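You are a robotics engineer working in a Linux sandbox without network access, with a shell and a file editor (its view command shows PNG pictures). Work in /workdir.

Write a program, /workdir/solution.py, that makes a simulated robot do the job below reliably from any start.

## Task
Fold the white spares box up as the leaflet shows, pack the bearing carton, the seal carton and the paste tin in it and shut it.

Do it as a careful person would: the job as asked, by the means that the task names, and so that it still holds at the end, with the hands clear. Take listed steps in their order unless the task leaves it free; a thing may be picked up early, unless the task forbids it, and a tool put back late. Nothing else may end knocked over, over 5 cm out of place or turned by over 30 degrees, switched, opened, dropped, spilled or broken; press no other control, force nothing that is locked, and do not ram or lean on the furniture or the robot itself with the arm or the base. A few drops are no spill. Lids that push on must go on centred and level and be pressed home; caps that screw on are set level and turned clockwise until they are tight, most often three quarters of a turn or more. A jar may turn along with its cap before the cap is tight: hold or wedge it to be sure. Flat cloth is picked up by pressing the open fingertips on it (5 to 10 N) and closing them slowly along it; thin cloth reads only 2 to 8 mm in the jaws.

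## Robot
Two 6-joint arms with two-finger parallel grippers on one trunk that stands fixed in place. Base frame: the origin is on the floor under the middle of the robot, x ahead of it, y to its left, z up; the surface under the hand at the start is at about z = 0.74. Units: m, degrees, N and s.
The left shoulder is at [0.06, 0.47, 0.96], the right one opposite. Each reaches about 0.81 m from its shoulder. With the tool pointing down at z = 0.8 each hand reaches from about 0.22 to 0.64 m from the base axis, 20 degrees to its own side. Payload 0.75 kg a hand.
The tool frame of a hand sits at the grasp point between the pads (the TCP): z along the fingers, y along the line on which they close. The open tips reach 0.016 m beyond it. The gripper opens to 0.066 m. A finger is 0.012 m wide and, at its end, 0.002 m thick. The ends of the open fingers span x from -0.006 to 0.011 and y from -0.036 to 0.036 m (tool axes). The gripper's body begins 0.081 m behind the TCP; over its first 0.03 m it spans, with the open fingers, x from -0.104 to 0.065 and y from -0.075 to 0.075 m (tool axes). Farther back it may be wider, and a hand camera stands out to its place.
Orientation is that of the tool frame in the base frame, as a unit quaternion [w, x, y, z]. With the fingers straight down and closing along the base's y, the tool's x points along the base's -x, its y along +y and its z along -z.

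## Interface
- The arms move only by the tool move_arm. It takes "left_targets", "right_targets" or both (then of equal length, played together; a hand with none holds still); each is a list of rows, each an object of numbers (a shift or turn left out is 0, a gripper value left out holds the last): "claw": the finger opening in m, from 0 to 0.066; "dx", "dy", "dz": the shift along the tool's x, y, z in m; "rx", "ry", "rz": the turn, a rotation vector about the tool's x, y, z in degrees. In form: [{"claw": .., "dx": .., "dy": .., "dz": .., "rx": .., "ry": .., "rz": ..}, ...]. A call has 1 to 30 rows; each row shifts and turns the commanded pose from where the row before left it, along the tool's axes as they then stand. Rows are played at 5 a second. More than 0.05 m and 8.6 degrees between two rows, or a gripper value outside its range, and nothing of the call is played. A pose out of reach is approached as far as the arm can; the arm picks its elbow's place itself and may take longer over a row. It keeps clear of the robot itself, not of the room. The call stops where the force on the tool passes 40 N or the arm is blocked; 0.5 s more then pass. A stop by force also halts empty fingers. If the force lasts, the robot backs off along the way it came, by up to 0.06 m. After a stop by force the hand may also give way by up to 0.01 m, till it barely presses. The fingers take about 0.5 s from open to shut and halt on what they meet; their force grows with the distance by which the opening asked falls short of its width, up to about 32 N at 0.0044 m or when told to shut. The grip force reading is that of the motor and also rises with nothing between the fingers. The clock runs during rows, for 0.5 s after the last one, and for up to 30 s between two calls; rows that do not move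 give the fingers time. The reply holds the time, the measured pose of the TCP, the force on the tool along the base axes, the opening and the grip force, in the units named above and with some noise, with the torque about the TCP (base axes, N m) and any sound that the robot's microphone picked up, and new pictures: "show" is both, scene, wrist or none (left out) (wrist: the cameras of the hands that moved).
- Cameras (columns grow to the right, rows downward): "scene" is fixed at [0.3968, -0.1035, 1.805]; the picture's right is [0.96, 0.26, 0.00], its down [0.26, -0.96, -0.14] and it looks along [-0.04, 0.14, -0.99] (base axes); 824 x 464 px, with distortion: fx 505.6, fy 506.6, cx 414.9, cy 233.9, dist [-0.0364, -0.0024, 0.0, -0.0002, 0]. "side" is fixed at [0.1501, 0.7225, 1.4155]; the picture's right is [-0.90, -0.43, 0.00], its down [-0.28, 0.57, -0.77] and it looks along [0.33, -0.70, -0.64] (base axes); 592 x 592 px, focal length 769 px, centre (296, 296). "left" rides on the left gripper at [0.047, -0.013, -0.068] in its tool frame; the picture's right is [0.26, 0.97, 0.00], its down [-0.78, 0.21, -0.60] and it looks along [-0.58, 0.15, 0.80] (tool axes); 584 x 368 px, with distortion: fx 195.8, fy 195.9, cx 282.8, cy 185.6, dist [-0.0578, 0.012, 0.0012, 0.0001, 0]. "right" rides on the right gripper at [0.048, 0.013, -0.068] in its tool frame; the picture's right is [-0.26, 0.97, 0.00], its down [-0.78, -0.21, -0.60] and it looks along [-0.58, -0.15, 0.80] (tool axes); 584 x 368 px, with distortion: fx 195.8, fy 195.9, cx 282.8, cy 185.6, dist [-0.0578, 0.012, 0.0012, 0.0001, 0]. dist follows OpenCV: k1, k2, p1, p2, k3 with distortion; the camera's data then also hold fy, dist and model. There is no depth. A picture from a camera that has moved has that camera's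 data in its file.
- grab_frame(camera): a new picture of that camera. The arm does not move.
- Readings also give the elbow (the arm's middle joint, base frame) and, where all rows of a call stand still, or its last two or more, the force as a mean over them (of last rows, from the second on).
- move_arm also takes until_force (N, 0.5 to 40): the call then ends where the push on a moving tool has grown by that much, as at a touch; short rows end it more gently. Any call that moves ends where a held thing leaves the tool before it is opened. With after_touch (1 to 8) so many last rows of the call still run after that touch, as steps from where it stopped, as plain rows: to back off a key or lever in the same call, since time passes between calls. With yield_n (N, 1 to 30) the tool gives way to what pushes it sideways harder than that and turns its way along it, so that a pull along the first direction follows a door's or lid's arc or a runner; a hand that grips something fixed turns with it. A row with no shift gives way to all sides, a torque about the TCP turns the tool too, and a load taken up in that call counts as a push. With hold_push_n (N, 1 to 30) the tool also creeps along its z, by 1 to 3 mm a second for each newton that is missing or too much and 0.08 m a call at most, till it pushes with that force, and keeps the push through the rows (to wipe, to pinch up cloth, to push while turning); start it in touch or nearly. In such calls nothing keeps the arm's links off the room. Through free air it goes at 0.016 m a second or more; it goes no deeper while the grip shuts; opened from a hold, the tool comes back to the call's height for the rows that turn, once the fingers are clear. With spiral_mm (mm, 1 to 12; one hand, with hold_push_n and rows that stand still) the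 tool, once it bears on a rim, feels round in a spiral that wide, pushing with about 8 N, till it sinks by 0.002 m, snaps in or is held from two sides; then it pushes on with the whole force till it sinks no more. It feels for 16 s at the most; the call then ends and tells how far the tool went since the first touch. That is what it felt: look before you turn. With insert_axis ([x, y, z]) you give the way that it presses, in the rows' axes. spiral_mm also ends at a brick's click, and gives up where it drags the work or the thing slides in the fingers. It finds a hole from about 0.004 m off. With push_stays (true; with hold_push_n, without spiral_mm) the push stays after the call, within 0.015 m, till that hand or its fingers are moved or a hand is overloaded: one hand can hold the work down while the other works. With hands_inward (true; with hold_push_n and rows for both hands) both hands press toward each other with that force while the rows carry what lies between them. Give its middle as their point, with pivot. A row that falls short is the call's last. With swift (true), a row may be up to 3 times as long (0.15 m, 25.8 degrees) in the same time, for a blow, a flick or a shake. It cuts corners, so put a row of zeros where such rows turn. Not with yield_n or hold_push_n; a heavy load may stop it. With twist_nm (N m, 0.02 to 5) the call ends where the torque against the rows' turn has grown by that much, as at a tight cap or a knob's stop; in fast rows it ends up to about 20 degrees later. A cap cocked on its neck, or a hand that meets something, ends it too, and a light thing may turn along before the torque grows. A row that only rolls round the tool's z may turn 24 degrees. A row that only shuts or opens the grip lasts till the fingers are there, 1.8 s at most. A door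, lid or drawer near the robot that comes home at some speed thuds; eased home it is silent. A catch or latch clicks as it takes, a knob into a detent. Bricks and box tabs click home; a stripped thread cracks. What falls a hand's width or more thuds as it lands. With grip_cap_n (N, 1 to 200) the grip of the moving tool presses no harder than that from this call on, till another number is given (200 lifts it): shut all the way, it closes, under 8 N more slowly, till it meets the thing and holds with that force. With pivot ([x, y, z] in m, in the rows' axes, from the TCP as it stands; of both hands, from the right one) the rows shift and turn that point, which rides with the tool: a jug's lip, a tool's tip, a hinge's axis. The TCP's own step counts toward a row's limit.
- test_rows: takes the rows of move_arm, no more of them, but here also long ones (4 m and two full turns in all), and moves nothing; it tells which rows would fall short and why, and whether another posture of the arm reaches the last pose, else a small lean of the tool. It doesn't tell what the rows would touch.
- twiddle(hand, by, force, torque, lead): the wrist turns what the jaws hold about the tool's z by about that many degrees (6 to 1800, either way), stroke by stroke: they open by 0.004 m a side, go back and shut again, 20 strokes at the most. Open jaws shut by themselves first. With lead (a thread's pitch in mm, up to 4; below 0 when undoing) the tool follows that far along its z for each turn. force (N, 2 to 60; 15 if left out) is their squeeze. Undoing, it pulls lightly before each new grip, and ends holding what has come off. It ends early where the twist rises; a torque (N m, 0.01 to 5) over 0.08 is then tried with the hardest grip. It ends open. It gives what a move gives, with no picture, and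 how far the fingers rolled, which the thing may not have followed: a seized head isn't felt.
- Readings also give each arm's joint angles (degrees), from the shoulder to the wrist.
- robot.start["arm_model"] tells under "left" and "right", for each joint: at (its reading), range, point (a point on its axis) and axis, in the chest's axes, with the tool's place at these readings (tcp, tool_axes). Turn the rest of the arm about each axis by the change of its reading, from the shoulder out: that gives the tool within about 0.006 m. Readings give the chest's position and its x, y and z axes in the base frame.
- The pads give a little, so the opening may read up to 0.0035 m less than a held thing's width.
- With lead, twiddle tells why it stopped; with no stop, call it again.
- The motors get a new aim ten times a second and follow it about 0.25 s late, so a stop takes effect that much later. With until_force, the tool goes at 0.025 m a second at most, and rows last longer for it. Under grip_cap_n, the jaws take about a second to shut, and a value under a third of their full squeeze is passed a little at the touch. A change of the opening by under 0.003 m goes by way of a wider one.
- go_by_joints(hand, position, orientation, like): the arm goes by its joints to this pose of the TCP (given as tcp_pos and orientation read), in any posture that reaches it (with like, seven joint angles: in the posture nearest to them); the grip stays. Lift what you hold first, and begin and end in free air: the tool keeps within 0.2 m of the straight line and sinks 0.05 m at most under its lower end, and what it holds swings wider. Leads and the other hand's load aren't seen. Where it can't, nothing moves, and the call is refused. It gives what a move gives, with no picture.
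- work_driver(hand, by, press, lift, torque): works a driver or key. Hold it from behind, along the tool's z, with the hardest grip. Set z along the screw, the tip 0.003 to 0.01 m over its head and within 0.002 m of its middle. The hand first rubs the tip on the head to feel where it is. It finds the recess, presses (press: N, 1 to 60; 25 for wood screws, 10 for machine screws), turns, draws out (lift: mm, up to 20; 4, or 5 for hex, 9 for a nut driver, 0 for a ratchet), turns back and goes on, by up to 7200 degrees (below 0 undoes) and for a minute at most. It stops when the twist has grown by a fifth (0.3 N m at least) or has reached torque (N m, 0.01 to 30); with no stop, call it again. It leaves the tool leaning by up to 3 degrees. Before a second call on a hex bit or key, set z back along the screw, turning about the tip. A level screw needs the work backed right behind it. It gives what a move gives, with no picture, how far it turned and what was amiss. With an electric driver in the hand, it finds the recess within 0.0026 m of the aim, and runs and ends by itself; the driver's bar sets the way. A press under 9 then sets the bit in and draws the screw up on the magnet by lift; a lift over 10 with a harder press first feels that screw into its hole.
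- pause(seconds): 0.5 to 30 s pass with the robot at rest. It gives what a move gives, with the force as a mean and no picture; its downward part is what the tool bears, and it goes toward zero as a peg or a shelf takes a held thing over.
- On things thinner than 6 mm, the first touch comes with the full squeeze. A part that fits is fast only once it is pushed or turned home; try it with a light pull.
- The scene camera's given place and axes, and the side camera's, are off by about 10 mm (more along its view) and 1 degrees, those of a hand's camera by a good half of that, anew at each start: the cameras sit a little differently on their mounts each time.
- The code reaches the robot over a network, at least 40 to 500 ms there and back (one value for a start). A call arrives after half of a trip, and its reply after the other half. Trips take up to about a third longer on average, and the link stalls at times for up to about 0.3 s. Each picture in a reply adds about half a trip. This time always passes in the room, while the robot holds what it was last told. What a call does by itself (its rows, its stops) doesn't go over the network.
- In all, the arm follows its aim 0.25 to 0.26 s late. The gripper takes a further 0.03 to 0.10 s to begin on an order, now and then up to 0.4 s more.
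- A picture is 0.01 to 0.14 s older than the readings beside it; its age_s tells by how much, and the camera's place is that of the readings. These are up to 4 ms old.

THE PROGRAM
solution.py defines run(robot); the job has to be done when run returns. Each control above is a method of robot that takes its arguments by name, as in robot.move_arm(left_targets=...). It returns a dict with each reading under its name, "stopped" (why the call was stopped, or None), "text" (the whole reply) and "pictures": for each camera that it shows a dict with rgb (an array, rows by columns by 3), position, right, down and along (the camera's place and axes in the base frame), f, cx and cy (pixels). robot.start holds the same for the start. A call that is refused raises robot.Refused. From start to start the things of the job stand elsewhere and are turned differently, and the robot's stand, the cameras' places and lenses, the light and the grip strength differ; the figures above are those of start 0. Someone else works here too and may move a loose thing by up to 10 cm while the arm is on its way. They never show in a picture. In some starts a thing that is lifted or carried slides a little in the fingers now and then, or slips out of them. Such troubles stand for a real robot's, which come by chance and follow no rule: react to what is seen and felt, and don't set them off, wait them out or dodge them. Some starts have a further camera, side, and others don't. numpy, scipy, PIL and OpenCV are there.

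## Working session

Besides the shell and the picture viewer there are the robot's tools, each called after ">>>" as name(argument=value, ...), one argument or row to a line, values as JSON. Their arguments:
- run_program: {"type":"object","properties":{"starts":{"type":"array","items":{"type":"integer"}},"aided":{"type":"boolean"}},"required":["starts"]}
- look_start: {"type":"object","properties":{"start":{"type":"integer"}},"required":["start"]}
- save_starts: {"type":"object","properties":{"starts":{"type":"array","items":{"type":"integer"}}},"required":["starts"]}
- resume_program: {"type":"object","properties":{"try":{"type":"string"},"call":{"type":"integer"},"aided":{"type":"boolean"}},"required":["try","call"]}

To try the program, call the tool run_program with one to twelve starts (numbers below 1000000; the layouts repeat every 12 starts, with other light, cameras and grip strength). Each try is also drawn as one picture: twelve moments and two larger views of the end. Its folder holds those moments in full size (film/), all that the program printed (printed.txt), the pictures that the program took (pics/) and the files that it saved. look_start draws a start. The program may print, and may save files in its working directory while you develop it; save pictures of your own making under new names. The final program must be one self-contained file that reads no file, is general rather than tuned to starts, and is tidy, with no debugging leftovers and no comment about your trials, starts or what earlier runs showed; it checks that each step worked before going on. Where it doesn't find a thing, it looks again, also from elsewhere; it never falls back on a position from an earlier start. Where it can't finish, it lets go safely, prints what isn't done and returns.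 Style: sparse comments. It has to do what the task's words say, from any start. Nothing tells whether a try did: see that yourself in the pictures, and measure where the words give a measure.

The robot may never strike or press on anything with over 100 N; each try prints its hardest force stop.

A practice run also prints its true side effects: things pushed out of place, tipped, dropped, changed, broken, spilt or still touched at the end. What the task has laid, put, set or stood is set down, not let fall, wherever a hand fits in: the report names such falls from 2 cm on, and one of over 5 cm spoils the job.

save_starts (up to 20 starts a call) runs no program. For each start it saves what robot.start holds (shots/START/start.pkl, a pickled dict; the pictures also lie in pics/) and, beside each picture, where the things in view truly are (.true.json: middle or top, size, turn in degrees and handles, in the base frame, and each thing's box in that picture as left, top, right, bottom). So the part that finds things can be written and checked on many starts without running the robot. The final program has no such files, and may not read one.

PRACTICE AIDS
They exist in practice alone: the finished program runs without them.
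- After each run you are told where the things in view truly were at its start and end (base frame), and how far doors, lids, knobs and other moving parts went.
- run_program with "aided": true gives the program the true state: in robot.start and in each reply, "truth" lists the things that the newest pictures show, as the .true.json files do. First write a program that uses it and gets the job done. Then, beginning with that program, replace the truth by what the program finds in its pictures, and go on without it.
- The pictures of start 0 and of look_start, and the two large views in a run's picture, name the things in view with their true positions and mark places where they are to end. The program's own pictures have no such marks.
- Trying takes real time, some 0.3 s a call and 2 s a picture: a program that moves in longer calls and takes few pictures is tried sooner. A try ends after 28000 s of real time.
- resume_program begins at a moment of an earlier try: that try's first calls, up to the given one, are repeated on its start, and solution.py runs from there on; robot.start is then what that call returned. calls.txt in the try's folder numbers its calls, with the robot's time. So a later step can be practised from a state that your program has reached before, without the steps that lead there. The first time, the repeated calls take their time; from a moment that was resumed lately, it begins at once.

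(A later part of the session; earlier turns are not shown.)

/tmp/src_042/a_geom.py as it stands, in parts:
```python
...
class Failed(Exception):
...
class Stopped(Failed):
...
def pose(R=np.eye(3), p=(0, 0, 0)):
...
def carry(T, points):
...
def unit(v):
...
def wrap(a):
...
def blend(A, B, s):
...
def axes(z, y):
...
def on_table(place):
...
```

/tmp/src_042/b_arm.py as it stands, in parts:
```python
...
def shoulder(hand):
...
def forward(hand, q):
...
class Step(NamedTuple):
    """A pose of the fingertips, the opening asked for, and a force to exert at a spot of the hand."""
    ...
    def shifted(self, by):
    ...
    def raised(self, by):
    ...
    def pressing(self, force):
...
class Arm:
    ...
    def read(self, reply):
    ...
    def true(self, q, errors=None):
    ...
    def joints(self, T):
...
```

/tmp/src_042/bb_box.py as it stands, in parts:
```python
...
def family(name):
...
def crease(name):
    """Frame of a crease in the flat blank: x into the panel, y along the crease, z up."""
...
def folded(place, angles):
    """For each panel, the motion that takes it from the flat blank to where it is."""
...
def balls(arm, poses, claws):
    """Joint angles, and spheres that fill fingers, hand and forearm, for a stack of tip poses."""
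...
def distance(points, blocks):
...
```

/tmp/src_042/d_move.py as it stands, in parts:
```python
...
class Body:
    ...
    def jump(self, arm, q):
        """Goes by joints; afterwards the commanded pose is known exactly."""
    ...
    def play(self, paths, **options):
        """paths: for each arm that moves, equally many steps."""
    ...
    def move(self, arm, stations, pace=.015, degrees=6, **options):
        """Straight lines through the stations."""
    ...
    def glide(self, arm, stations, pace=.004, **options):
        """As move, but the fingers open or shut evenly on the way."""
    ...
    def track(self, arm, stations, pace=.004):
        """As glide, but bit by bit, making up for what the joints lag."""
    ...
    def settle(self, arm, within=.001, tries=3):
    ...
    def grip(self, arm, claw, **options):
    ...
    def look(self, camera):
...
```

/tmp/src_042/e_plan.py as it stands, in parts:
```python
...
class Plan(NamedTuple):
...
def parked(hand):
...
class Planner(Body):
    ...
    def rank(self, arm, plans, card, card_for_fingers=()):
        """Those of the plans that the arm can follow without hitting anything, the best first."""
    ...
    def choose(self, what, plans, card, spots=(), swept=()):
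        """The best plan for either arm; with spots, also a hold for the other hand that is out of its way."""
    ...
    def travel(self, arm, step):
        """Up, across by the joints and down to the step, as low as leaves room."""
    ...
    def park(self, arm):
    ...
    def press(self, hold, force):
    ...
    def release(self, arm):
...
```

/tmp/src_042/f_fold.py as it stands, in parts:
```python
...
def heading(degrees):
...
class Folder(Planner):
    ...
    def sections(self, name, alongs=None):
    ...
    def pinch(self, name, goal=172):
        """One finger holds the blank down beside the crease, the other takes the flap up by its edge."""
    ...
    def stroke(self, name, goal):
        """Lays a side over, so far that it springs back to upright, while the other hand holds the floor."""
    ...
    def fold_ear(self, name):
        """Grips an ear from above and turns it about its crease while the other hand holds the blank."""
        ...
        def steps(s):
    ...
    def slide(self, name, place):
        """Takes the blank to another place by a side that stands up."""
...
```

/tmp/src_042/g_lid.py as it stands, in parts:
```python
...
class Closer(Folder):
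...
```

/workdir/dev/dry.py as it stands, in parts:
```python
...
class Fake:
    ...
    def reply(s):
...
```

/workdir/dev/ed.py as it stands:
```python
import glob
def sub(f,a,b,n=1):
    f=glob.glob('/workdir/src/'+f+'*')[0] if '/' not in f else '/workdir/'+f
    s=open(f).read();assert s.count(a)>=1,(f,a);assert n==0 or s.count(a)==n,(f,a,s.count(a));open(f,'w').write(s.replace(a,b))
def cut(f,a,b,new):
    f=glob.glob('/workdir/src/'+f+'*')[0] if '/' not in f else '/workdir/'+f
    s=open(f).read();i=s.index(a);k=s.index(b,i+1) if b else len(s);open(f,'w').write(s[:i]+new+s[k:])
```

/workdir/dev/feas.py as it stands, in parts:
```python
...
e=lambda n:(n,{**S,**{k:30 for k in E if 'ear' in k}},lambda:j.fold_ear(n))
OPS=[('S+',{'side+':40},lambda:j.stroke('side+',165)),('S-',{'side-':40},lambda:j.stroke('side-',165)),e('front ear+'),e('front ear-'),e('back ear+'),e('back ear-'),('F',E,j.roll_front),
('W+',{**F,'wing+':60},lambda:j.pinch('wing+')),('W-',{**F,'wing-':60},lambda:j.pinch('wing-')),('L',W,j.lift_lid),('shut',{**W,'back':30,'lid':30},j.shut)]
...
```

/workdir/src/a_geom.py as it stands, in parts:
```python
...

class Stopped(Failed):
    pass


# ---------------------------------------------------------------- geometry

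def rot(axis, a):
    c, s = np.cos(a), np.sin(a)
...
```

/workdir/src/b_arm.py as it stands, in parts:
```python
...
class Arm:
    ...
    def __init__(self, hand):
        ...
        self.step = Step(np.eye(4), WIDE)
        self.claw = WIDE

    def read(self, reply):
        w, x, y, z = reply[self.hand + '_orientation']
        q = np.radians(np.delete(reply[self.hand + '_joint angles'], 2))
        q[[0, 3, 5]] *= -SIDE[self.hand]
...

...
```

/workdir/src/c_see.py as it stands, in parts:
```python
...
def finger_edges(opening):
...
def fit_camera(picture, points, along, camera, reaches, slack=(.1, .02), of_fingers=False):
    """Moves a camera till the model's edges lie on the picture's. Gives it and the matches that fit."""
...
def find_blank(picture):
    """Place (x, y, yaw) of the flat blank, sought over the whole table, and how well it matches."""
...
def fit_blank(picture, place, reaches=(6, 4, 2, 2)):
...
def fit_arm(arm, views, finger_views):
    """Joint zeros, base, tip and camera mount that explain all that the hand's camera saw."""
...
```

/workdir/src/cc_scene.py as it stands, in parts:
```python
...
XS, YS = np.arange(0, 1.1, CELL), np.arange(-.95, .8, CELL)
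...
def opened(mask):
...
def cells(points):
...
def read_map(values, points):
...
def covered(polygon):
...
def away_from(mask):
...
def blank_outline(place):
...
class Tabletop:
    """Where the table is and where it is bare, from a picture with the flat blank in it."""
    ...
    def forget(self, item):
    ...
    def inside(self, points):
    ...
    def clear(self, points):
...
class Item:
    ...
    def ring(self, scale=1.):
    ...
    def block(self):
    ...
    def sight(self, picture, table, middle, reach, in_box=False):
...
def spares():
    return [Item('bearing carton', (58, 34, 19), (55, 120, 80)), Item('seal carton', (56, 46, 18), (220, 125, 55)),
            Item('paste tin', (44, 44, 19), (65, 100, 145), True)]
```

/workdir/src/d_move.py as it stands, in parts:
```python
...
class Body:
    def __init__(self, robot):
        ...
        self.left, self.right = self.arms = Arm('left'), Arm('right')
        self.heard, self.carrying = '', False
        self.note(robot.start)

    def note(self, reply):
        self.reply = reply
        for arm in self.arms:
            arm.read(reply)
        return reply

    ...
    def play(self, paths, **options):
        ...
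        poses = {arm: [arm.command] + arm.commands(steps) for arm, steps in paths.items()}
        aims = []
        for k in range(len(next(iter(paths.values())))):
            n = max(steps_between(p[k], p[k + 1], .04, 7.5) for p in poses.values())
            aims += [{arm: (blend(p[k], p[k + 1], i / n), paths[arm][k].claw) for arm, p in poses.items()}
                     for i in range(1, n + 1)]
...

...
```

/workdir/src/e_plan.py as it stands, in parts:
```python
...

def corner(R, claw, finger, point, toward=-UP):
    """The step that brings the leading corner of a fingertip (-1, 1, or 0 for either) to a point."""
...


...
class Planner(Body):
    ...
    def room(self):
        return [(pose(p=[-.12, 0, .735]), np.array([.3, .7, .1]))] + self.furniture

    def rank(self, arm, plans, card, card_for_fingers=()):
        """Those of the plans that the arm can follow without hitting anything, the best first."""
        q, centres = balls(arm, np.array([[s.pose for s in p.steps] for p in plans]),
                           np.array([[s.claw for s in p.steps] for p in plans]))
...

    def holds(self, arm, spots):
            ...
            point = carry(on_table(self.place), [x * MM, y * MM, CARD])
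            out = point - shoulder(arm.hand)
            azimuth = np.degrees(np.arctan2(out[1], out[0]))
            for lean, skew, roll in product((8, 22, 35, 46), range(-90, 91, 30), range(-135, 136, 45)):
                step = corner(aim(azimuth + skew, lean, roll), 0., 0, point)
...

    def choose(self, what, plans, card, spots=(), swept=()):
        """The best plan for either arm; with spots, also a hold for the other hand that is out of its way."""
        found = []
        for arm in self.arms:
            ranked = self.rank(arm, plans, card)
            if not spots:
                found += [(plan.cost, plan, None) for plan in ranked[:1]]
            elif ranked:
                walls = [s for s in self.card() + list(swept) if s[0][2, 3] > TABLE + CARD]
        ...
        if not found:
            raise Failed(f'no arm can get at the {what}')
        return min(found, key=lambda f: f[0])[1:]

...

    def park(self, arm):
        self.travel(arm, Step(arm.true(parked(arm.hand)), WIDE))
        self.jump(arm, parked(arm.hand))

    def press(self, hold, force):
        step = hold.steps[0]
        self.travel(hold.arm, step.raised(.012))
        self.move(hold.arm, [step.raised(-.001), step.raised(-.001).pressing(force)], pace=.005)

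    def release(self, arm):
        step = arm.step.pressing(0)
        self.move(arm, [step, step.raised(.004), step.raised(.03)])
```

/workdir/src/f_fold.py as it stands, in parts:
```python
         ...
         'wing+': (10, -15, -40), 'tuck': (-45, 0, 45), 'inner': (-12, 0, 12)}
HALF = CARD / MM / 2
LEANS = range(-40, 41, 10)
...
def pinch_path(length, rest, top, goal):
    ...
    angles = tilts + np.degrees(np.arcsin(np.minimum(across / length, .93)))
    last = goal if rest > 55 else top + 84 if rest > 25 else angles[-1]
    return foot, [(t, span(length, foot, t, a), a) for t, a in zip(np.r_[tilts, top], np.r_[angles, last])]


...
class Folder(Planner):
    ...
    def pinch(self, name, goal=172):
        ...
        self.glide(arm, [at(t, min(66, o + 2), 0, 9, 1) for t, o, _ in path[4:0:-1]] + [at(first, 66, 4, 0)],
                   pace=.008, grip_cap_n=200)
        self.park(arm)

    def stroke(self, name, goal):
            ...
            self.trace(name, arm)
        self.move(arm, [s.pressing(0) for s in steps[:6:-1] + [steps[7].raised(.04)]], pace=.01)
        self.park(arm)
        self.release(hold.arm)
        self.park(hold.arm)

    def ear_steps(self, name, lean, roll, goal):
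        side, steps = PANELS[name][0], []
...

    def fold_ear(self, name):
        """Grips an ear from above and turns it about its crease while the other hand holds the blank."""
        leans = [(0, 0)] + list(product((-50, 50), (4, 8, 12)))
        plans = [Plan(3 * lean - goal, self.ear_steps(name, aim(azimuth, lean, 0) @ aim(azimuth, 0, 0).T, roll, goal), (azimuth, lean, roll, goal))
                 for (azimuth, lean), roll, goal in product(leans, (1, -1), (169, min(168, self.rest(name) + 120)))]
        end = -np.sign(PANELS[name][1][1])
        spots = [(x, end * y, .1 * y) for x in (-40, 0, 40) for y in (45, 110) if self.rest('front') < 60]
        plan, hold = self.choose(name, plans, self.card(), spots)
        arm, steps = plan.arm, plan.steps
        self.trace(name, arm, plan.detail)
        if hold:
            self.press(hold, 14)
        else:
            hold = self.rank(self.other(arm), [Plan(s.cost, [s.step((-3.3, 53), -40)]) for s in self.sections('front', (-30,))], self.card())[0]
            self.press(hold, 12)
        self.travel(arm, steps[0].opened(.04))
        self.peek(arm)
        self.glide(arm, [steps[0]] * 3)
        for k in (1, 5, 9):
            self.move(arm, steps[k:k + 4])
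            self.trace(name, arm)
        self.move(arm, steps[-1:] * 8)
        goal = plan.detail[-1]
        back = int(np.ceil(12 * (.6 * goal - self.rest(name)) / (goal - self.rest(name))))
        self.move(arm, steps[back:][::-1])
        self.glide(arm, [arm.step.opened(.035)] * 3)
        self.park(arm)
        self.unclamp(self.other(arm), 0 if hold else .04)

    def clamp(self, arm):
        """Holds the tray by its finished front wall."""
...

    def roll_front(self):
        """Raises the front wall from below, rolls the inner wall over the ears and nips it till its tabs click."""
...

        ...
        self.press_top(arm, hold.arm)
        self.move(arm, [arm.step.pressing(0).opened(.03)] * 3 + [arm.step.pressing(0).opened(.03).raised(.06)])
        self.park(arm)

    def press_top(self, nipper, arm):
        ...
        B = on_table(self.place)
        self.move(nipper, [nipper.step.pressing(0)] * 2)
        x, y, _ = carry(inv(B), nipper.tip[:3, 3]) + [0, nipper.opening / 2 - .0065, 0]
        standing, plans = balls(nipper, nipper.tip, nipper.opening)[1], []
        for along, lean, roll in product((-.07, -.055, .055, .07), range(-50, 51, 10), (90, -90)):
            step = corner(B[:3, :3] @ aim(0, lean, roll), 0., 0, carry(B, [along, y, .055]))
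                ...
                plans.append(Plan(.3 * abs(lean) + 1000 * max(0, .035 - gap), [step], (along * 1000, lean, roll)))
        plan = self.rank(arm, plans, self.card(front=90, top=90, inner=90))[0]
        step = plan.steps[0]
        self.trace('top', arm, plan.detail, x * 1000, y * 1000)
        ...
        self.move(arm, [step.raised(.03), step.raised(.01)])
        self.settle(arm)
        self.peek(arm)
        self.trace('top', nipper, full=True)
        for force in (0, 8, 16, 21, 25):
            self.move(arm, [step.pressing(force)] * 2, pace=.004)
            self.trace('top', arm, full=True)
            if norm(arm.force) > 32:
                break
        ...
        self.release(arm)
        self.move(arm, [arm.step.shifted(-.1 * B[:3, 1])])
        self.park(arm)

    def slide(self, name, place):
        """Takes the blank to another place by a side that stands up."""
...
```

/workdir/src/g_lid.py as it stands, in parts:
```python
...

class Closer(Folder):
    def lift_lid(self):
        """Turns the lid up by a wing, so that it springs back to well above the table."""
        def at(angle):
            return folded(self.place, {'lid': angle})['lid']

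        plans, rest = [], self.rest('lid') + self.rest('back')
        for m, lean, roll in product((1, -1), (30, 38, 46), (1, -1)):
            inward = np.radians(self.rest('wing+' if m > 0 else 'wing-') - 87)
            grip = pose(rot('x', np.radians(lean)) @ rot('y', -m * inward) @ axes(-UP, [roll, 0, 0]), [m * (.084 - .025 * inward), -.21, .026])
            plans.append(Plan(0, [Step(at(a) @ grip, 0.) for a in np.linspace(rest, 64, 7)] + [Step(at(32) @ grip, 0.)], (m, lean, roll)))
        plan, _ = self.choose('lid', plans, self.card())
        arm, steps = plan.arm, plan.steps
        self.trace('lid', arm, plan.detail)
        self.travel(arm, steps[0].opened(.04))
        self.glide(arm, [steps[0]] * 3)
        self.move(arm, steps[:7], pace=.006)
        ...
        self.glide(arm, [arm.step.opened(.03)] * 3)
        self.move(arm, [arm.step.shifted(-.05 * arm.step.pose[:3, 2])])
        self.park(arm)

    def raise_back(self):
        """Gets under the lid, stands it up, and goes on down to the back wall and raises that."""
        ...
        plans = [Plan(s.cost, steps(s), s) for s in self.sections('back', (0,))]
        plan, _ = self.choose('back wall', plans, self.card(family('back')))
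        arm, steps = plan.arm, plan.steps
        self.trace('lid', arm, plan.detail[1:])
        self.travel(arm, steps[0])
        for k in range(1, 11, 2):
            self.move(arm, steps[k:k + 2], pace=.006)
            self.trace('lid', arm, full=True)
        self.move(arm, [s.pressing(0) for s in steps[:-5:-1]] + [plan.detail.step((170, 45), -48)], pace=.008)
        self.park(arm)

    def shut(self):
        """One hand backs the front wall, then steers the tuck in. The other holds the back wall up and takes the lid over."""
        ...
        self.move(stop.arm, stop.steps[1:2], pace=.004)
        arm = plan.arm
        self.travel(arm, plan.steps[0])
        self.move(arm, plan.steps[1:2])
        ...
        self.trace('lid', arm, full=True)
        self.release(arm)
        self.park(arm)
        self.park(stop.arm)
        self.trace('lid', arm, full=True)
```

```bash
cd /workdir && PYTHONPATH=dev python3 - <<'E'
from ed import *
sub('a_',"class Stopped(Failed):\n    pass\n","class Stopped(Failed):\n    pass\n\n\nclass OutOfReach(Failed):\n    pass\n")
sub('b_',"        self.claw = WIDE\n","        self.claw = WIDE\n        self.ready = self.at_rest = False\n")
sub('b_',"        w, x, y, z = reply[self.hand + '_orientation']\n","")
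sub('d_',"        self.heard, self.carrying = '', False","        self.clicks, self.carrying = 0, False")
sub('d_',"        self.reply = reply\n","        self.reply = reply\n        self.clicks += sum(line.count('click') for line in reply['text'].split('\\n') if line.startswith('heard'))\n")
sub('d_',"        aims = []\n","        aims = []\n        for arm in paths:\n            arm.at_rest = False\n")
# planner
sub('e_',"        return [(pose(p=[-.12, 0, .735]), np.array([.3, .7, .1]))] + self.furniture",
"""        deck = pose(p=[-.12, 0, .735]), np.array([.3, .7, .1])
        return [deck] + self.table.boards + [i.block() for i in self.items if i.place is not None and i is not self.wanted]""")
sub('e_',"        q, centres = balls(arm, np.array([[s.pose","        if not plans:\n            return []\n        q, centres = balls(arm, np.array([[s.pose")
sub('e_',"            out = point - shoulder(arm.hand)\n            azimuth = np.degrees(np.arctan2(out[1], out[0]))\n",
"            azimuth, cost = bearing(arm, point), cost + 3000 * max(0, .03 - self.table.inside([point])[0])\n")
sub('e_',"def corner(",'''def withdrawn(hand):
    return np.radians([25 * SIDE[hand], -42, 125, 0, 97, 0])


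def bearing(arm, point):
    return np.degrees(np.arctan2(*(point[:2] - shoulder(arm.hand)[:2])[::-1]))


def corner(''')
sub('e_',"        for arm in self.arms:\n            ranked = self.rank(arm, plans, card)","        for arm in self.arms:\n            ranked = self.rank(arm, plans, card) if arm.ready else []")
sub('e_',"            elif ranked:","            elif ranked and self.other(arm).ready:")
sub('e_',"raise Failed(f'no arm","raise OutOfReach(f'no arm")
cut('e_',"    def park(self","    def press",'''    def park(self, arm):
        if not arm.at_rest:
            self.travel(arm, Step(arm.true(parked(arm.hand)), WIDE))
            self.jump(arm, parked(arm.hand))
            arm.at_rest = True

    def withdraw(self):
        for arm in self.arms:
            self.park(arm)
            self.jump(arm, withdrawn(arm.hand))

    def back_off(self):
        """Lets go and draws both hands back along their fingers."""
        self.carrying, self.wanted = False, None
        for arm in sorted(self.arms, key=lambda a: norm(a.step.push)):
            for slant in (.5, 2, 0) if not arm.at_rest else ():
                step = Step(arm.tip, min(WIDE, arm.opening + .02 * (arm.opening > .001)))
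                try:
                    away = step.shifted(.05 * unit(slant * UP - step.pose[:3, 2]))
                    self.move(arm, [step] * 3 + [away], pace=.008, grip_cap_n=200)
                    break
                except Stopped:
                    continue

''')
sub('e_',"        self.travel(hold.arm, step.raised(.012))\n","        self.travel(hold.arm, step.raised(.012))\n        self.peek(hold.arm)\n")
# folding: ops end clear of the card, locate parks
sub('f_',"last = goal if rest > 55 else top + 84 if rest > 25 else angles[-1]","last = goal if rest > 55 else min(goal, top + 84) if rest > 25 else angles[-1]")
sub('f_',"                   pace=.008, grip_cap_n=200)\n        self.park(arm)\n","                   pace=.008, grip_cap_n=200)\n")
sub('f_',"pace=.01)\n        self.park(arm)\n        self.release(hold.arm)\n        self.park(hold.arm)\n","pace=.01)\n        self.release(hold.arm)\n")
cut('f_',"    def ear_steps","    def roll_front",'''    def fold_ear(self, name):
        """Grips an ear from above and turns it about its crease while the other hand holds the blank."""
        side, rest = PANELS[name][0], self.rest(name)

        def at(angle, azimuth, lean, roll):
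            ear = folded(self.place, {side: self.rest(side), name: angle})[name] @ crease(name)
            R = aim(azimuth, lean, 0) @ aim(azimuth, 0, 0).T @ axes(-UP, roll * ear[:3, 2])
            return Step(pose(R, ear[:3, 3] + .05 * ear[:3, 0] + .009 * UP), 0.)

        ways = [(*lean, roll) for lean in [(0, 0)] + list(product((-50, 50), (4, 8, 12))) for roll in (1, -1)]
        plans = [Plan(3 * way[1] - goal, [at(a, *way) for a in np.linspace(rest, goal, 13)], (way, goal))
                 for way, goal in product(ways, (169, min(168, rest + 120)))]
        end = -np.sign(PANELS[name][1][1])
        spots = [(x, end * y, .1 * y) for x in (-40, 0, 40) for y in (45, 110)[:1 if self.rest('front') > 8 and end > 0 else 2]]
        plan, hold = self.choose(name, plans, self.card(), spots)
        arm, steps, (way, goal) = plan.arm, plan.steps, plan.detail
        self.trace(name, arm, way, goal, hold.detail)
        self.press(hold, 14)
        self.travel(arm, steps[0].opened(.04))
        self.settle(arm, .002, 2)
        self.glide(arm, [steps[0]] * 3)
        for k in (1, 5, 9):
            self.move(arm, steps[k:k + 4])
            self.trace(name, arm)
        self.move(arm, steps[-1:] * 8 + [at(a, *way) for a in np.linspace(goal, min(.6 * goal, 91), 7)])
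        self.glide(arm, [arm.step.opened(.035)] * 3)
        self.move(arm, [arm.step.raised(.045)])
        self.release(hold.arm)

''')
sub('f_',".raised(.06)])\n        self.park(arm)\n",".raised(.06)])\n")
sub('f_',"        self.move(nipper, [nipper.step.pressing(0)] * 2)\n","")
sub('f_',"range(-50, 51, 10), (90, -90))","range(-50, 51, 5), (90, -90))")
sub('f_',"        plan = self.rank(arm, plans, self.card(front=90, top=90, inner=90))[0]\n","""        plans = self.rank(arm, plans, self.card(front=90, top=90, inner=90))
        if not plans:
            raise OutOfReach('no hand can press on the front wall')
        plan = plans[0]
""")
sub('f_',"        self.settle(arm)\n        self.peek(arm)\n","        self.settle(arm)\n")
sub('f_',"for force in (0, 8, 16, 21, 25):","for force in (0, 8, 14, 19, 24):")
sub('f_',"            if norm(arm.force) > 32:","            if self.clicks > 1 or norm(arm.force) > 32:")
sub('f_',"-.1 * B[:3, 1])])\n        self.park(arm)\n","-.1 * B[:3, 1])])\n")
sub('f_',"        arm = plan.arm\n        self.trace('front'","        arm, self.clicks = plan.arm, 0\n        self.trace('front'")
cut('f_',"    def slide(self",None,'''    def slide(self, place):
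        """Takes the blank to another place by a side that stands up."""
        motions = [blend(on_table(self.place), on_table(place), s) @ inv(on_table(self.place)) for s in np.linspace(0, 1, 7)]
        plans = []
        for name in SIDES:
            rest = self.rest(name)
            for s in self.sections(name) if rest > 50 else ():
                step = s.step(33 * heading(rest), .8 * (rest - 90))
                plans.append(Plan(s.cost - rest, [step._replace(pose=M @ step.pose) for M in motions], s))
        plan, _ = self.choose('box', plans, [])
        arm, first, last = plan.arm, plan.steps[0], plan.steps[-1]
        self.trace('slide', arm, plan.detail[1:], place * [1000, 1000, 57.3])
        self.travel(arm, first.opened(.045).shifted(-.035 * first.pose[:3, 2]))
        self.peek(arm)
        self.move(arm, [first.opened(.045)])
        self.glide(arm, [first, first, first.raised(.002)])
        self.move(arm, [s.raised(.002) for s in plan.steps], pace=.006, degrees=2)
        self.settle(arm, .002, 2)
        self.trace('slide', arm)
        self.move(arm, [last] + [last.opened(.045)] * 3 + [last.opened(.045).shifted(-.04 * last.pose[:3, 2])])


''')
sub('f_',"HALF = CARD","SIDES = ('side-', 'side+')\nHALF = CARD")
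sub('g_',"class Closer(Folder):\n",'''class Closer(Folder):
    def clamp(self):
        """Holds the tray by its finished front wall."""
        plan, _ = self.choose('front wall', [Plan(s.cost, [s.step((-3.3, 33), -8)]) for s in self.sections('front', (0,))],
                              self.card(), arms=[self.left])
        step = plan.steps[0]
        self.travel(self.left, step.opened(.045).raised(.035))
        self.peek(self.left)
        self.move(self.left, [step.opened(.045)])
        self.glide(self.left, [step] * 3 + [step.pressing(8)])

    def unclamp(self):
        step = self.left.step.pressing(0)
        self.move(self.left, [step] + [step.opened(.04)] * 3 + [step.opened(.04).raised(.04)])

''')
sub('e_',"spots=(), swept=()):","spots=(), swept=(), arms=None):")
sub('e_',"        for arm in self.arms:\n            ranked","        for arm in arms or self.arms:\n            ranked")
sub('g_',"self.choose('lid', plans, self.card())","self.choose('lid', plans, self.card(), arms=[self.right])")
sub('g_',"plans, self.card(family('back')))\n        arm, steps","plans, self.card(family('back')), arms=[self.right])\n        arm, steps")
sub('g_',"        self.travel(arm, steps[0].opened(.04))\n","        self.clamp()\n        self.travel(arm, steps[0].opened(.04))\n")
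sub('g_',"arm.step.pose[:3, 2])])\n        self.park(arm)\n","arm.step.pose[:3, 2])])\n        self.angles['lid'] = 25\n        self.unclamp()\n")
sub('g_',"        self.travel(arm, steps[0])\n        for k in range(1, 11, 2)","        self.clamp()\n        self.travel(arm, steps[0])\n        for k in range(1, 11, 2)")
sub('g_',"pace=.008)\n        self.park(arm)\n","pace=.008)\n        self.angles.update(back=30, lid=32)\n        self.unclamp()\n")
sub('g_',"""        self.release(arm)
        self.park(arm)
        self.park(stop.arm)
        self.trace('lid', arm, full=True)
""","""        self.release(arm)
        self.move(arm, [arm.step.shifted(on_table(self.place)[:3, :3] @ [0, -.06, .06])])

""")
E
cat > src/h_pack.py <<'E'
# ---------------------------------------------------------------- the spares

BERTHS = {'bearing carton': (37, 22), 'seal carton': (-35, 19), 'paste tin': (0, -36)}


class Packer(Closer):
    def view(self, point, arms=None, skew=0, card=None):
        """A picture of a point from the camera of the hand that gets there best."""
        found, card = [], card or self.card()
        for arm in arms or [a for a in self.arms if a.ready]:
            plans = []
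            for lean, height, more in product((0, 10, 20), (.075, .1, .14, .2), (-30, -15, 0, 15, 30)):
                azimuth = bearing(arm, point) + skew + more
                back = (TABLE + height + .084 - point[2]) * np.tan(np.radians(47 + .6 * lean)) - .045
                step = Step(pose(aim(azimuth, lean, 0), np.r_[point[:2] - back * heading(azimuth), TABLE + height]), 0.)
                plans.append(Plan(.5 * lean + 300 * height + .3 * abs(more) + 100 * norm(point - shoulder(arm.hand)), [step]))
            found += self.rank(arm, plans, card, [(T, half + .015) for T, half in card])[:1]
        if not found:
            raise OutOfReach('no hand camera can get near enough')
        plan = min(found, key=lambda p: p.cost)
        self.park(self.other(plan.arm))
        self.travel(plan.arm, plan.steps[0])
        return self.glance(plan.arm)

    def glance(self, arm):
        self.play({arm: [arm.step]})
        picture = self.look(arm.hand)
        picture.pose, picture.hand = arm.tip @ arm.eye(), (arm.tip, arm.opening)
        return picture

    def scene(self):
        picture = self.look('scene')
        picture.pose = self.scene_pose
        return picture

    def in_box(self, place):
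        x, y, _ = carry(inv(on_table(self.place)), np.r_[place[:2], TABLE]) / MM
        return abs(x) < 75 and -70 < y < 65

    def spot(self, item, picture, middle, reach):
        score, place = item.sight(picture, self.table, middle, reach, on_card=False)
        if cv2.pointPolygonTest(np.float32(blank_outline(self.place)[:, :2]), tuple(map(float, middle[:2])), True) > -reach:
            other, there = item.sight(picture, self.table, middle, reach, on_card=True)
            if other > score:
                score, place = other, there
        self.trace('see', None, item.name, score, place)
        if score > .62:
            item.place, item.packed = place, self.in_box(place)
        return score > .62

    def find(self, item):
        """Looks for a spare where it was last seen, then all over the table."""
        def close_look(place, reach):
            try:
                return self.spot(item, self.view(np.r_[place[:2], TABLE + .02]), place, reach)
            except OutOfReach:
                return False

        if item.place is not None and close_look(item.place, .11):
            return
        self.withdraw()
        if self.spot(item, self.scene(), self.place, .6) and close_look(item.place, .05):
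            return
        for y in (0, .3, .15, -.2, -.45):
            for x in (-.08, .12):
                if close_look(carry(on_table(self.place), [x, y, 0]), .13) and close_look(item.place, .04):
                    return
        item.place = None
        raise Failed(f'the {item.name} is nowhere to be seen')

    def ways_to_take(self, item, goals, level):
        """The best grasp together with the best of the goals (x, y, yaw, cost)."""
        grasps = []
        for more, lean, roll in product(range(0, 360, 20 if item.is_round else 180), range(0, 41, 8), (0, 180)):
            R = aim(np.degrees(item.place[2]) + more, lean, roll)
            tip = np.r_[item.place[:2] + .007 * R[:2, 2], TABLE + CARD * item.packed + .0035 + .005 * heading(lean)[1]]
            grasps.append(Plan(.3 * lean, [Step(pose(R, tip), min(WIDE, item.size[1] + .024))]))
        found, card = [], self.card()
        walls = [s for s in card if s[0][2, 3] > TABLE + CARD]
        for arm in self.arms:
            plans = []
            for grasp in self.rank(arm, grasps, card, walls)[:16] if arm.ready else ():
                for *goal, cost in goals:
                    T = pose(p=level * UP) @ on_table(goal) @ inv(on_table(item.place)) @ grasp.steps[0].pose
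                    plans.append(Plan(grasp.cost + cost + abs(wrap(goal[2] - item.place[2])), [Step(T, item.size[1] + .011)],
                                      (grasp.steps[0], np.array(goal))))
            found += self.rank(arm, plans, card, walls)[:1]
        if not found:
            raise OutOfReach(f'no arm can take the {item.name} there')
        plan = min(found, key=lambda p: p.cost)
        return plan.arm, plan.detail[0], plan.steps[0], plan.detail[1]

    def ferry(self, arm, item, end):
        """Carries a spare straight across, no higher than it has to."""
        start, blocks = arm.step, self.room() + self.card()
        foot = carry(inv(start.pose) @ on_table(item.place), np.r_[item.ring(), item.ring(.5)])
        a, b = arm.joints(start.pose), arm.joints(end.pose)
        n = int(max(norm((end.pose - start.pose)[:3, 3]) / .008, np.abs(b - a).max() / .08)) + 2
        way = [Step(pose(arm.true(a + s * (b - a))[:3, :3], blend(start.pose, end.pose, s)[:3, 3]), 0.) for s in np.linspace(0, 1, n)]

        def gap(step):
            spheres = balls(arm, step.pose, item.size[1])[1]
            return min((distance(spheres, blocks) - RADII).min() + .012, distance(carry(step.pose, foot), blocks).min())

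        def lift(step):
            return next((h + .01 for h in np.arange(.08, .01, -.01) if gap(step.raised(h)) < .014), .02)

        lifts = np.array([lift(step) for step in way])
        self.move(arm, [step.raised(lifts[max(0, k - 3):k + 4].max()) for k, step in enumerate(way)], pace=.009)

    def take(self, item, goals, level=0.):
        self.find(item)
        self.wanted = item
        arm, grasp, end, goal = self.ways_to_take(item, goals, level)
        self.trace(item.name, arm, item.place * [1000, 1000, 57.3], goal * [1000, 1000, 57.3], np.degrees(np.arccos(-grasp.pose[2, 2])))
        self.park(self.other(arm))
        self.travel(arm, grasp.raised(.035))
        was = item.place
        if not self.spot(item, self.glance(arm), was, .03) or norm((item.place - was)[:2]) > .008 or (
                not item.is_round and abs(np.sin(item.place[2] - was[2])) > .15):
            raise Stopped(f'the {item.name} is not where it was')
        grasp = grasp.shifted(np.r_[(item.place - was)[:2], 0])
        self.track(arm, [grasp])
        self.grip(arm, 0., grip_cap_n=200)
        self.trace(item.name, arm)
        if abs(arm.opening - item.size[1] + .001) > .005:
            raise Stopped(f'the {item.name} is not in the fingers')
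        self.carrying = True
        try:
            self.ferry(arm, item, end)
            if arm.opening < item.size[1] - .008:
                raise Stopped(f'the {item.name} slipped out')
            self.track(arm, [end.opened(0.).raised(-.001)], pace=.005)
        except Stopped:
            if arm.opening > item.size[1] - .008:
                self.set_down(arm)
            item.place = np.r_[arm.tip[:2, 3], 0]
            raise
        self.trace(item.name, arm)
        self.carrying, self.wanted, item.place = False, None, goal
        self.grip(arm, end.claw)
        self.move(arm, [end.raised(.08)], pace=.008)

    def set_down(self, arm):
        self.carrying = False
        try:
            self.move(arm, [Step(arm.tip, 0.).raised(TABLE + .005 - arm.tip[2, 3])], pace=.005, until_force=15)
        except Stopped:
            pass

    def pack(self, item):
        B, (x, y) = on_table(self.place), BERTHS[item.name]
        goals = [(*carry(B, np.array([x + dx, y + dy, 0]) * MM)[:2], self.place[2] + np.radians(yaw), np.hypot(dx, dy))
                 for dx, dy, yaw in product((-5, 0, 5), (-5, 0, 5), range(0, 360, 20 if item.is_round else 90))]
        self.take(item, goals, CARD)
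        self.find(item)


E
cat > src/j_job.py <<'E'
# ---------------------------------------------------------------- the job

# Where the box lies best for the arms (x, y, yaw), and how far from there will do.
FOR_SIDES = (.41, -.035, 3), (.06, .07, 20)
FOR_EARS = (.382, -.025, 3), (.016, .022, 9)
FOR_FRONT = (.415, -.035, 3), (.022, .026, 8)
FOR_FAR_WING = (.42, -.035, 2), (.045, .05, 12)
FOR_NEAR_WING = (.425, -.03, 8), (.03, .05, 7)
FOR_LID = (.415, -.02, 1), (.025, .035, 7)
MUST_BEAR = np.array([(-70, -60, 0), (-70, 40, 0), (70, 60, 0), (0, 145, 0), (-70, -260, 0)]) * MM
FINGER_ROOM = np.array([(5, 225, 0), (30, 225, 0), (55, 225, 0), (0, -375, 0)]
                       + [(x, y, 0) for x in (-150, 150) for y in (-230, -200, -60, -30, 0, 30, 60)]) * MM
VIEWS = {'left': [(0, 120, 130, 10, 0, -50), (90, 110, 50, 15, 40, 0), (-70, 110, 60, 20, -50, -90), (-60, -60, 50, 40, 0, -130),
                  (80, -60, 50, 40, 0, 30), (60, 60, 70, 30, -30, 100), (-30, 150, 40, 5, 0, 40)],
         'right': [(0, -150, 130, 10, 0, -50), (90, -260, 50, 15, 40, 0), (-70, -250, 60, 20, -50, -90), (-60, 60, 50, 40, 0, -130),
                   (80, 60, 50, 40, 0, 30), (80, -110, 60, 25, -40, 100), (-60, -110, 40, 5, 0, 40)]}


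class Job(Packer):
    def __init__(self, robot):
        super().__init__(robot)
        self.items, self.wanted, self.angles = spares(), None, {}

    def survey(self):
        for arm in self.arms:
            self.jump(arm, withdrawn(arm.hand))
            arm.at_rest = True
        picture = self.look('scene')
        place, score = find_blank(picture)
        self.place, share = fit_blank(picture, place, (8, 6, 4, 4))
        B = on_table(self.place)
        self.scene_pose, _ = fit_camera(picture, carry(B, EDGE_POINTS), EDGE_ALONG @ B[:3, :3].T, picture.given,
                                        (6, 4, 2, 2), (.012, .012))
        self.trace('see', None, 'blank %.2f' % share, score, self.place)
        picture.pose = self.scene_pose
        self.take_stock(picture)
        for arm in self.arms:
            if norm(self.place[:2] - shoulder(arm.hand)[:2]) < .72:
                self.calibrate(arm)
        self.anchor()
        self.take_stock(picture)

    def take_stock(self, picture):
        self.table = Tabletop(picture, self.place)
        for item in self.items:
            if self.spot(item, picture, self.place, .6):
                self.table.forget(item)

    def anchor(self):
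        """Shifts the frame that the scene camera set so that it agrees with the arms."""
        bases = [arm.errors[9:11] for arm in self.arms if arm.ready]
        shift = np.mean(bases, 0)
        for xy in bases + [self.place[:2], self.scene_pose[:2, 3]]:
            xy -= shift

    def calibrate(self, arm):
        """Learns from views of the blank where the fingertips and the hand's camera truly are."""
        B, s = on_table(self.place), SIDE[arm.hand]
        flat = np.all([m * EDGE_POINTS[:, 0] < .087 for m, name in zip((-1, 1), SIDES) if self.rest(name) > 2]
                      + [EDGE_POINTS[:, 2] > 0], 0) | (EDGE_POINTS[:, 1] < -.138)
        points, along = carry(B, EDGE_POINTS[flat]), EDGE_ALONG[flat] @ B[:3, :3].T
        card = [(T, half + .02) for T, half in self.card()]
        views, finger_views = [], []
        for x, y, z, lean, skew, roll in VIEWS[arm.hand]:
            plans = []
            for more, inward, up in product(range(lean, 51, 5), (1, .6, .2), (0, 25, 50)):
                p = carry(B, np.array([x * inward, y, z + up]) * MM)
                step = Step(pose(aim(bearing(arm, p) + s * skew, more, s * (roll + skew)), p), WIDE)
                plans.append(Plan(more - 30 * inward + up, [step]))
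            for plan in self.rank(arm, plans, card, card)[:1]:
                self.travel(arm, plan.steps[0])
                self.move(arm, plan.steps * 2)
                picture = self.look(arm.hand)
                if arm.mount is None:
                    arm.mount = inv(forward(arm.hand, arm.q) @ TIP) @ picture.given
                wide = (30, 20, 12) if len(views) < 3 else (14,)
                _, fingers = fit_camera(picture, *finger_edges(arm.opening), arm.eye(), wide + (8, 4, 2), (.01, .01), True)
                _, found = fit_camera(picture, points, along, arm.tip @ arm.eye(), wide + (8, 5, 3, 2))
                if len(fingers[0]) > 30:
                    finger_views.append((picture, fingers))
                if len(found[0]) > 60:
                    views.append((picture, arm.q, found))
                    misfit = fit_arm(arm, views, finger_views)
                    self.trace('cal', None, '%s %d %d' % (arm.hand, len(fingers[0]), len(found[0])), misfit)
        if len(views) < 4:
            raise Failed(f'the {arm.hand} hand cannot see the blank well enough')
        arm.ready = True
        self.park(arm)

    def rim(self):
        frames = folded((0, 0, 0), self.angles)
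        outlines = [carry(frames[name], np.pad(outline, ((0, 0), (0, 1))) * MM) for name, (*_, outline) in PANELS.items()]
        return np.concatenate([np.linspace(o, np.roll(o, 1, 0), 4, endpoint=False).reshape(-1, 3) for o in outlines]) * [1, 1, 0]

    def in_the_way(self, points):
        """For each spare, whether it is too near to any of the points (second last axis)."""
        return np.array([distance(points + .005 * UP, [item.block()]).min(-1) < .014 if item.place is not None and not item.packed
                         else np.zeros(points.shape[:-2], bool) for item in self.items])

    def best_place(self, bench):
        """Near the bench, with the box well on the table and clear of all that stands there."""
        (x, y, yaw), slack = bench
        offsets = np.array(list(product(np.arange(-.06, .061, .01), np.arange(-.06, .061, .01), range(-15, 16, 3))))
        places = (offsets + [x, y, yaw]) * [1, 1, np.pi / 180]
        frames = np.array([on_table(p) for p in places])

        def spread(points):
            return points @ np.swapaxes(frames[:, :3, :3], 1, 2) + frames[:, None, :3, 3]

        around = spread(np.r_[self.rim(), FINGER_ROOM])
        cost = (((offsets / slack) ** 2).sum(1) + .4 * self.in_the_way(around).sum(0)
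                + (np.maximum(0, .012 - self.table.inside(spread(MUST_BEAR)).min(1)) / .008) ** 2
                + (np.maximum(0, .012 - self.table.clear(around).min(1)) / .005) ** 2)
        return places[np.argmin(cost)]

    def clear_away(self, item, way):
        benches = [np.array(bench[0]) * [1, 1, np.pi / 180] for bench in (FOR_EARS, FOR_FRONT, FOR_NEAR_WING, FOR_LID)]
        used = np.any([covered(cells(blank_outline(p))) for p in list(way) + benches], 0)
        for p in benches:
            for u, v in np.int32(cells(carry(on_table(p), FINGER_ROOM))):
                used[v, u] = True
        spots = np.array([(x, y, TABLE + .01) for x, y in product(XS[::4], YS[::4]) if x > .25])
        others = [i.block() for i in self.items if i is not item and i.place is not None]
        room = np.min([read_map(away_from(used), spots) - .045, self.table.inside(spots) - .04,
                       self.table.clear(spots) - .04, distance(spots, others + self.table.boards) - .045], 0)
        reach = np.min([norm(spots[:, :2] - shoulder(arm.hand)[:2], axis=1) for arm in self.arms if arm.ready], 0)
        cost = 30 * norm(spots[:, :2] - item.place[:2], axis=1) + 600 * np.maximum(0, .025 - room) + 200 * np.maximum(0, reach - .56)
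        goals = [(*spots[k, :2], item.place[2] + yaw, cost[k]) for k in np.argsort(np.where(room > 0, cost, np.inf))[:60] if room[k] > 0
                 for yaw in np.radians(range(0, 360, 30))]
        self.take(item, goals)
        self.find(item)

    def achieve(self, what, done, act, parts=(), bench=None, tries=4):
        """Acts and looks, again and again, till a step is done."""
        why = ''
        for _ in range(tries):
            if done():
                return
            if bench:
                self.bring(bench)
            try:
                act()
            except (Stopped, OutOfReach) as trouble:
                why = f' ({trouble})'
                self.trace('see', None, 'TROUBLE ' + what + why, 0)
                self.back_off()
                if bench and isinstance(trouble, OutOfReach):
                    bench = bench[0], np.array(bench[1]) / 2.5
            self.locate(*parts)
        if not done():
            raise Failed(what + why)

    def bring(self, bench):
        place = self.best_place(bench)

        def there():
            return norm((self.place - place) * [1, 1, 180 / np.pi] / np.maximum(bench[1], [.012, .012, 3]), np.inf) < 1

        way = np.linspace(self.place, self.place if there() else place, 16)
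        points = np.concatenate([carry(on_table(p), self.rim()) for p in way[2:]] + [carry(on_table(way[-1]), FINGER_ROOM)])
        for k, item in enumerate(self.items):
            self.achieve(f'the {item.name} is in the way', lambda: not self.in_the_way(points)[k], lambda: self.clear_away(item, way))
        if not there():
            name = max(SIDES, key=self.rest) if max(map(self.rest, SIDES)) > 8 else SIDES[int(self.place[0] < .38)]
            self.achieve('no side is up', lambda: self.rest(name) > 52, lambda: self.pinch(name), [name], tries=8)
            self.achieve('the box is not within reach', there, lambda: self.slide(place))

    def fold_sides(self):
        self.bring(FOR_SIDES)
        if not all(arm.ready for arm in self.arms):
            for arm in self.arms:
                self.calibrate(arm)
        for name in SIDES[::-1]:
            goals = iter((162, 165, 168, 168))
            self.achieve('a side is flat', lambda: self.rest(name) > 11, lambda: self.pinch(name), [name], FOR_SIDES, 6)
            self.achieve('a side is not up', lambda: self.rest(name) > 82, lambda: self.stroke(name, next(goals)), family(name), FOR_SIDES)

    def fold_ears(self):
        for name in ('front ear+', 'front ear-', 'back ear+', 'back ear-'):
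            self.achieve('an ear is not in', lambda: self.rest(name) > (80 if 'front' in name else 87), lambda: self.fold_ear(name),
                         [name], FOR_EARS, 6)

    def fold_front(self):
        self.achieve('the inner wall is flat', lambda: self.rest('inner') > 3.5, lambda: self.pinch('inner'), ['inner'], FOR_FRONT, 5)
        self.achieve('the front wall is not locked', lambda: self.rest('front') > 84 and (self.clicks > 1 or self.rest('inner') > 174),
                     self.roll_front, family('front'), FOR_FRONT)

    def fold_lid(self):
        for name, bench in (('wing+', FOR_FAR_WING), ('wing-', FOR_NEAR_WING)):
            self.achieve('a lid wing is not up', lambda: self.rest(name) > 91, lambda: self.pinch(name), [name], bench, 12)
        self.achieve('the lid flap is not up', lambda: self.rest('tuck') > 55, lambda: self.pinch('tuck', 124), ['tuck'], FOR_LID, 8)

    def pack_all(self):
        for item in self.items[::-1]:
            self.achieve(f'the {item.name} is not packed', lambda: item.packed, lambda: self.pack(item), bench=FOR_LID, tries=6)

    def close(self):
        parts = ['back', 'lid']
        self.achieve('the lid is flat', lambda: self.rest('back') + self.rest('lid') > 10, self.lift_lid, parts, FOR_LID)
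        self.achieve('the back wall is flat', lambda: self.rest('back') > 22, self.raise_back, parts, FOR_LID)
        self.achieve('the lid is not shut', lambda: self.rest('back') > 84 and self.rest('back') + self.rest('lid') > 176,
                     self.shut, parts, FOR_LID)
E
python3 - <<'E'
s=open('/workdir/src/cc_scene.py').read().replace('in_box','on_card');open('/workdir/src/cc_scene.py','w').write(s)
E
ls runs/042_start4/pics | tail -4
```

```text
841_side.json
841_side.png
849_side.json
849_side.png
```

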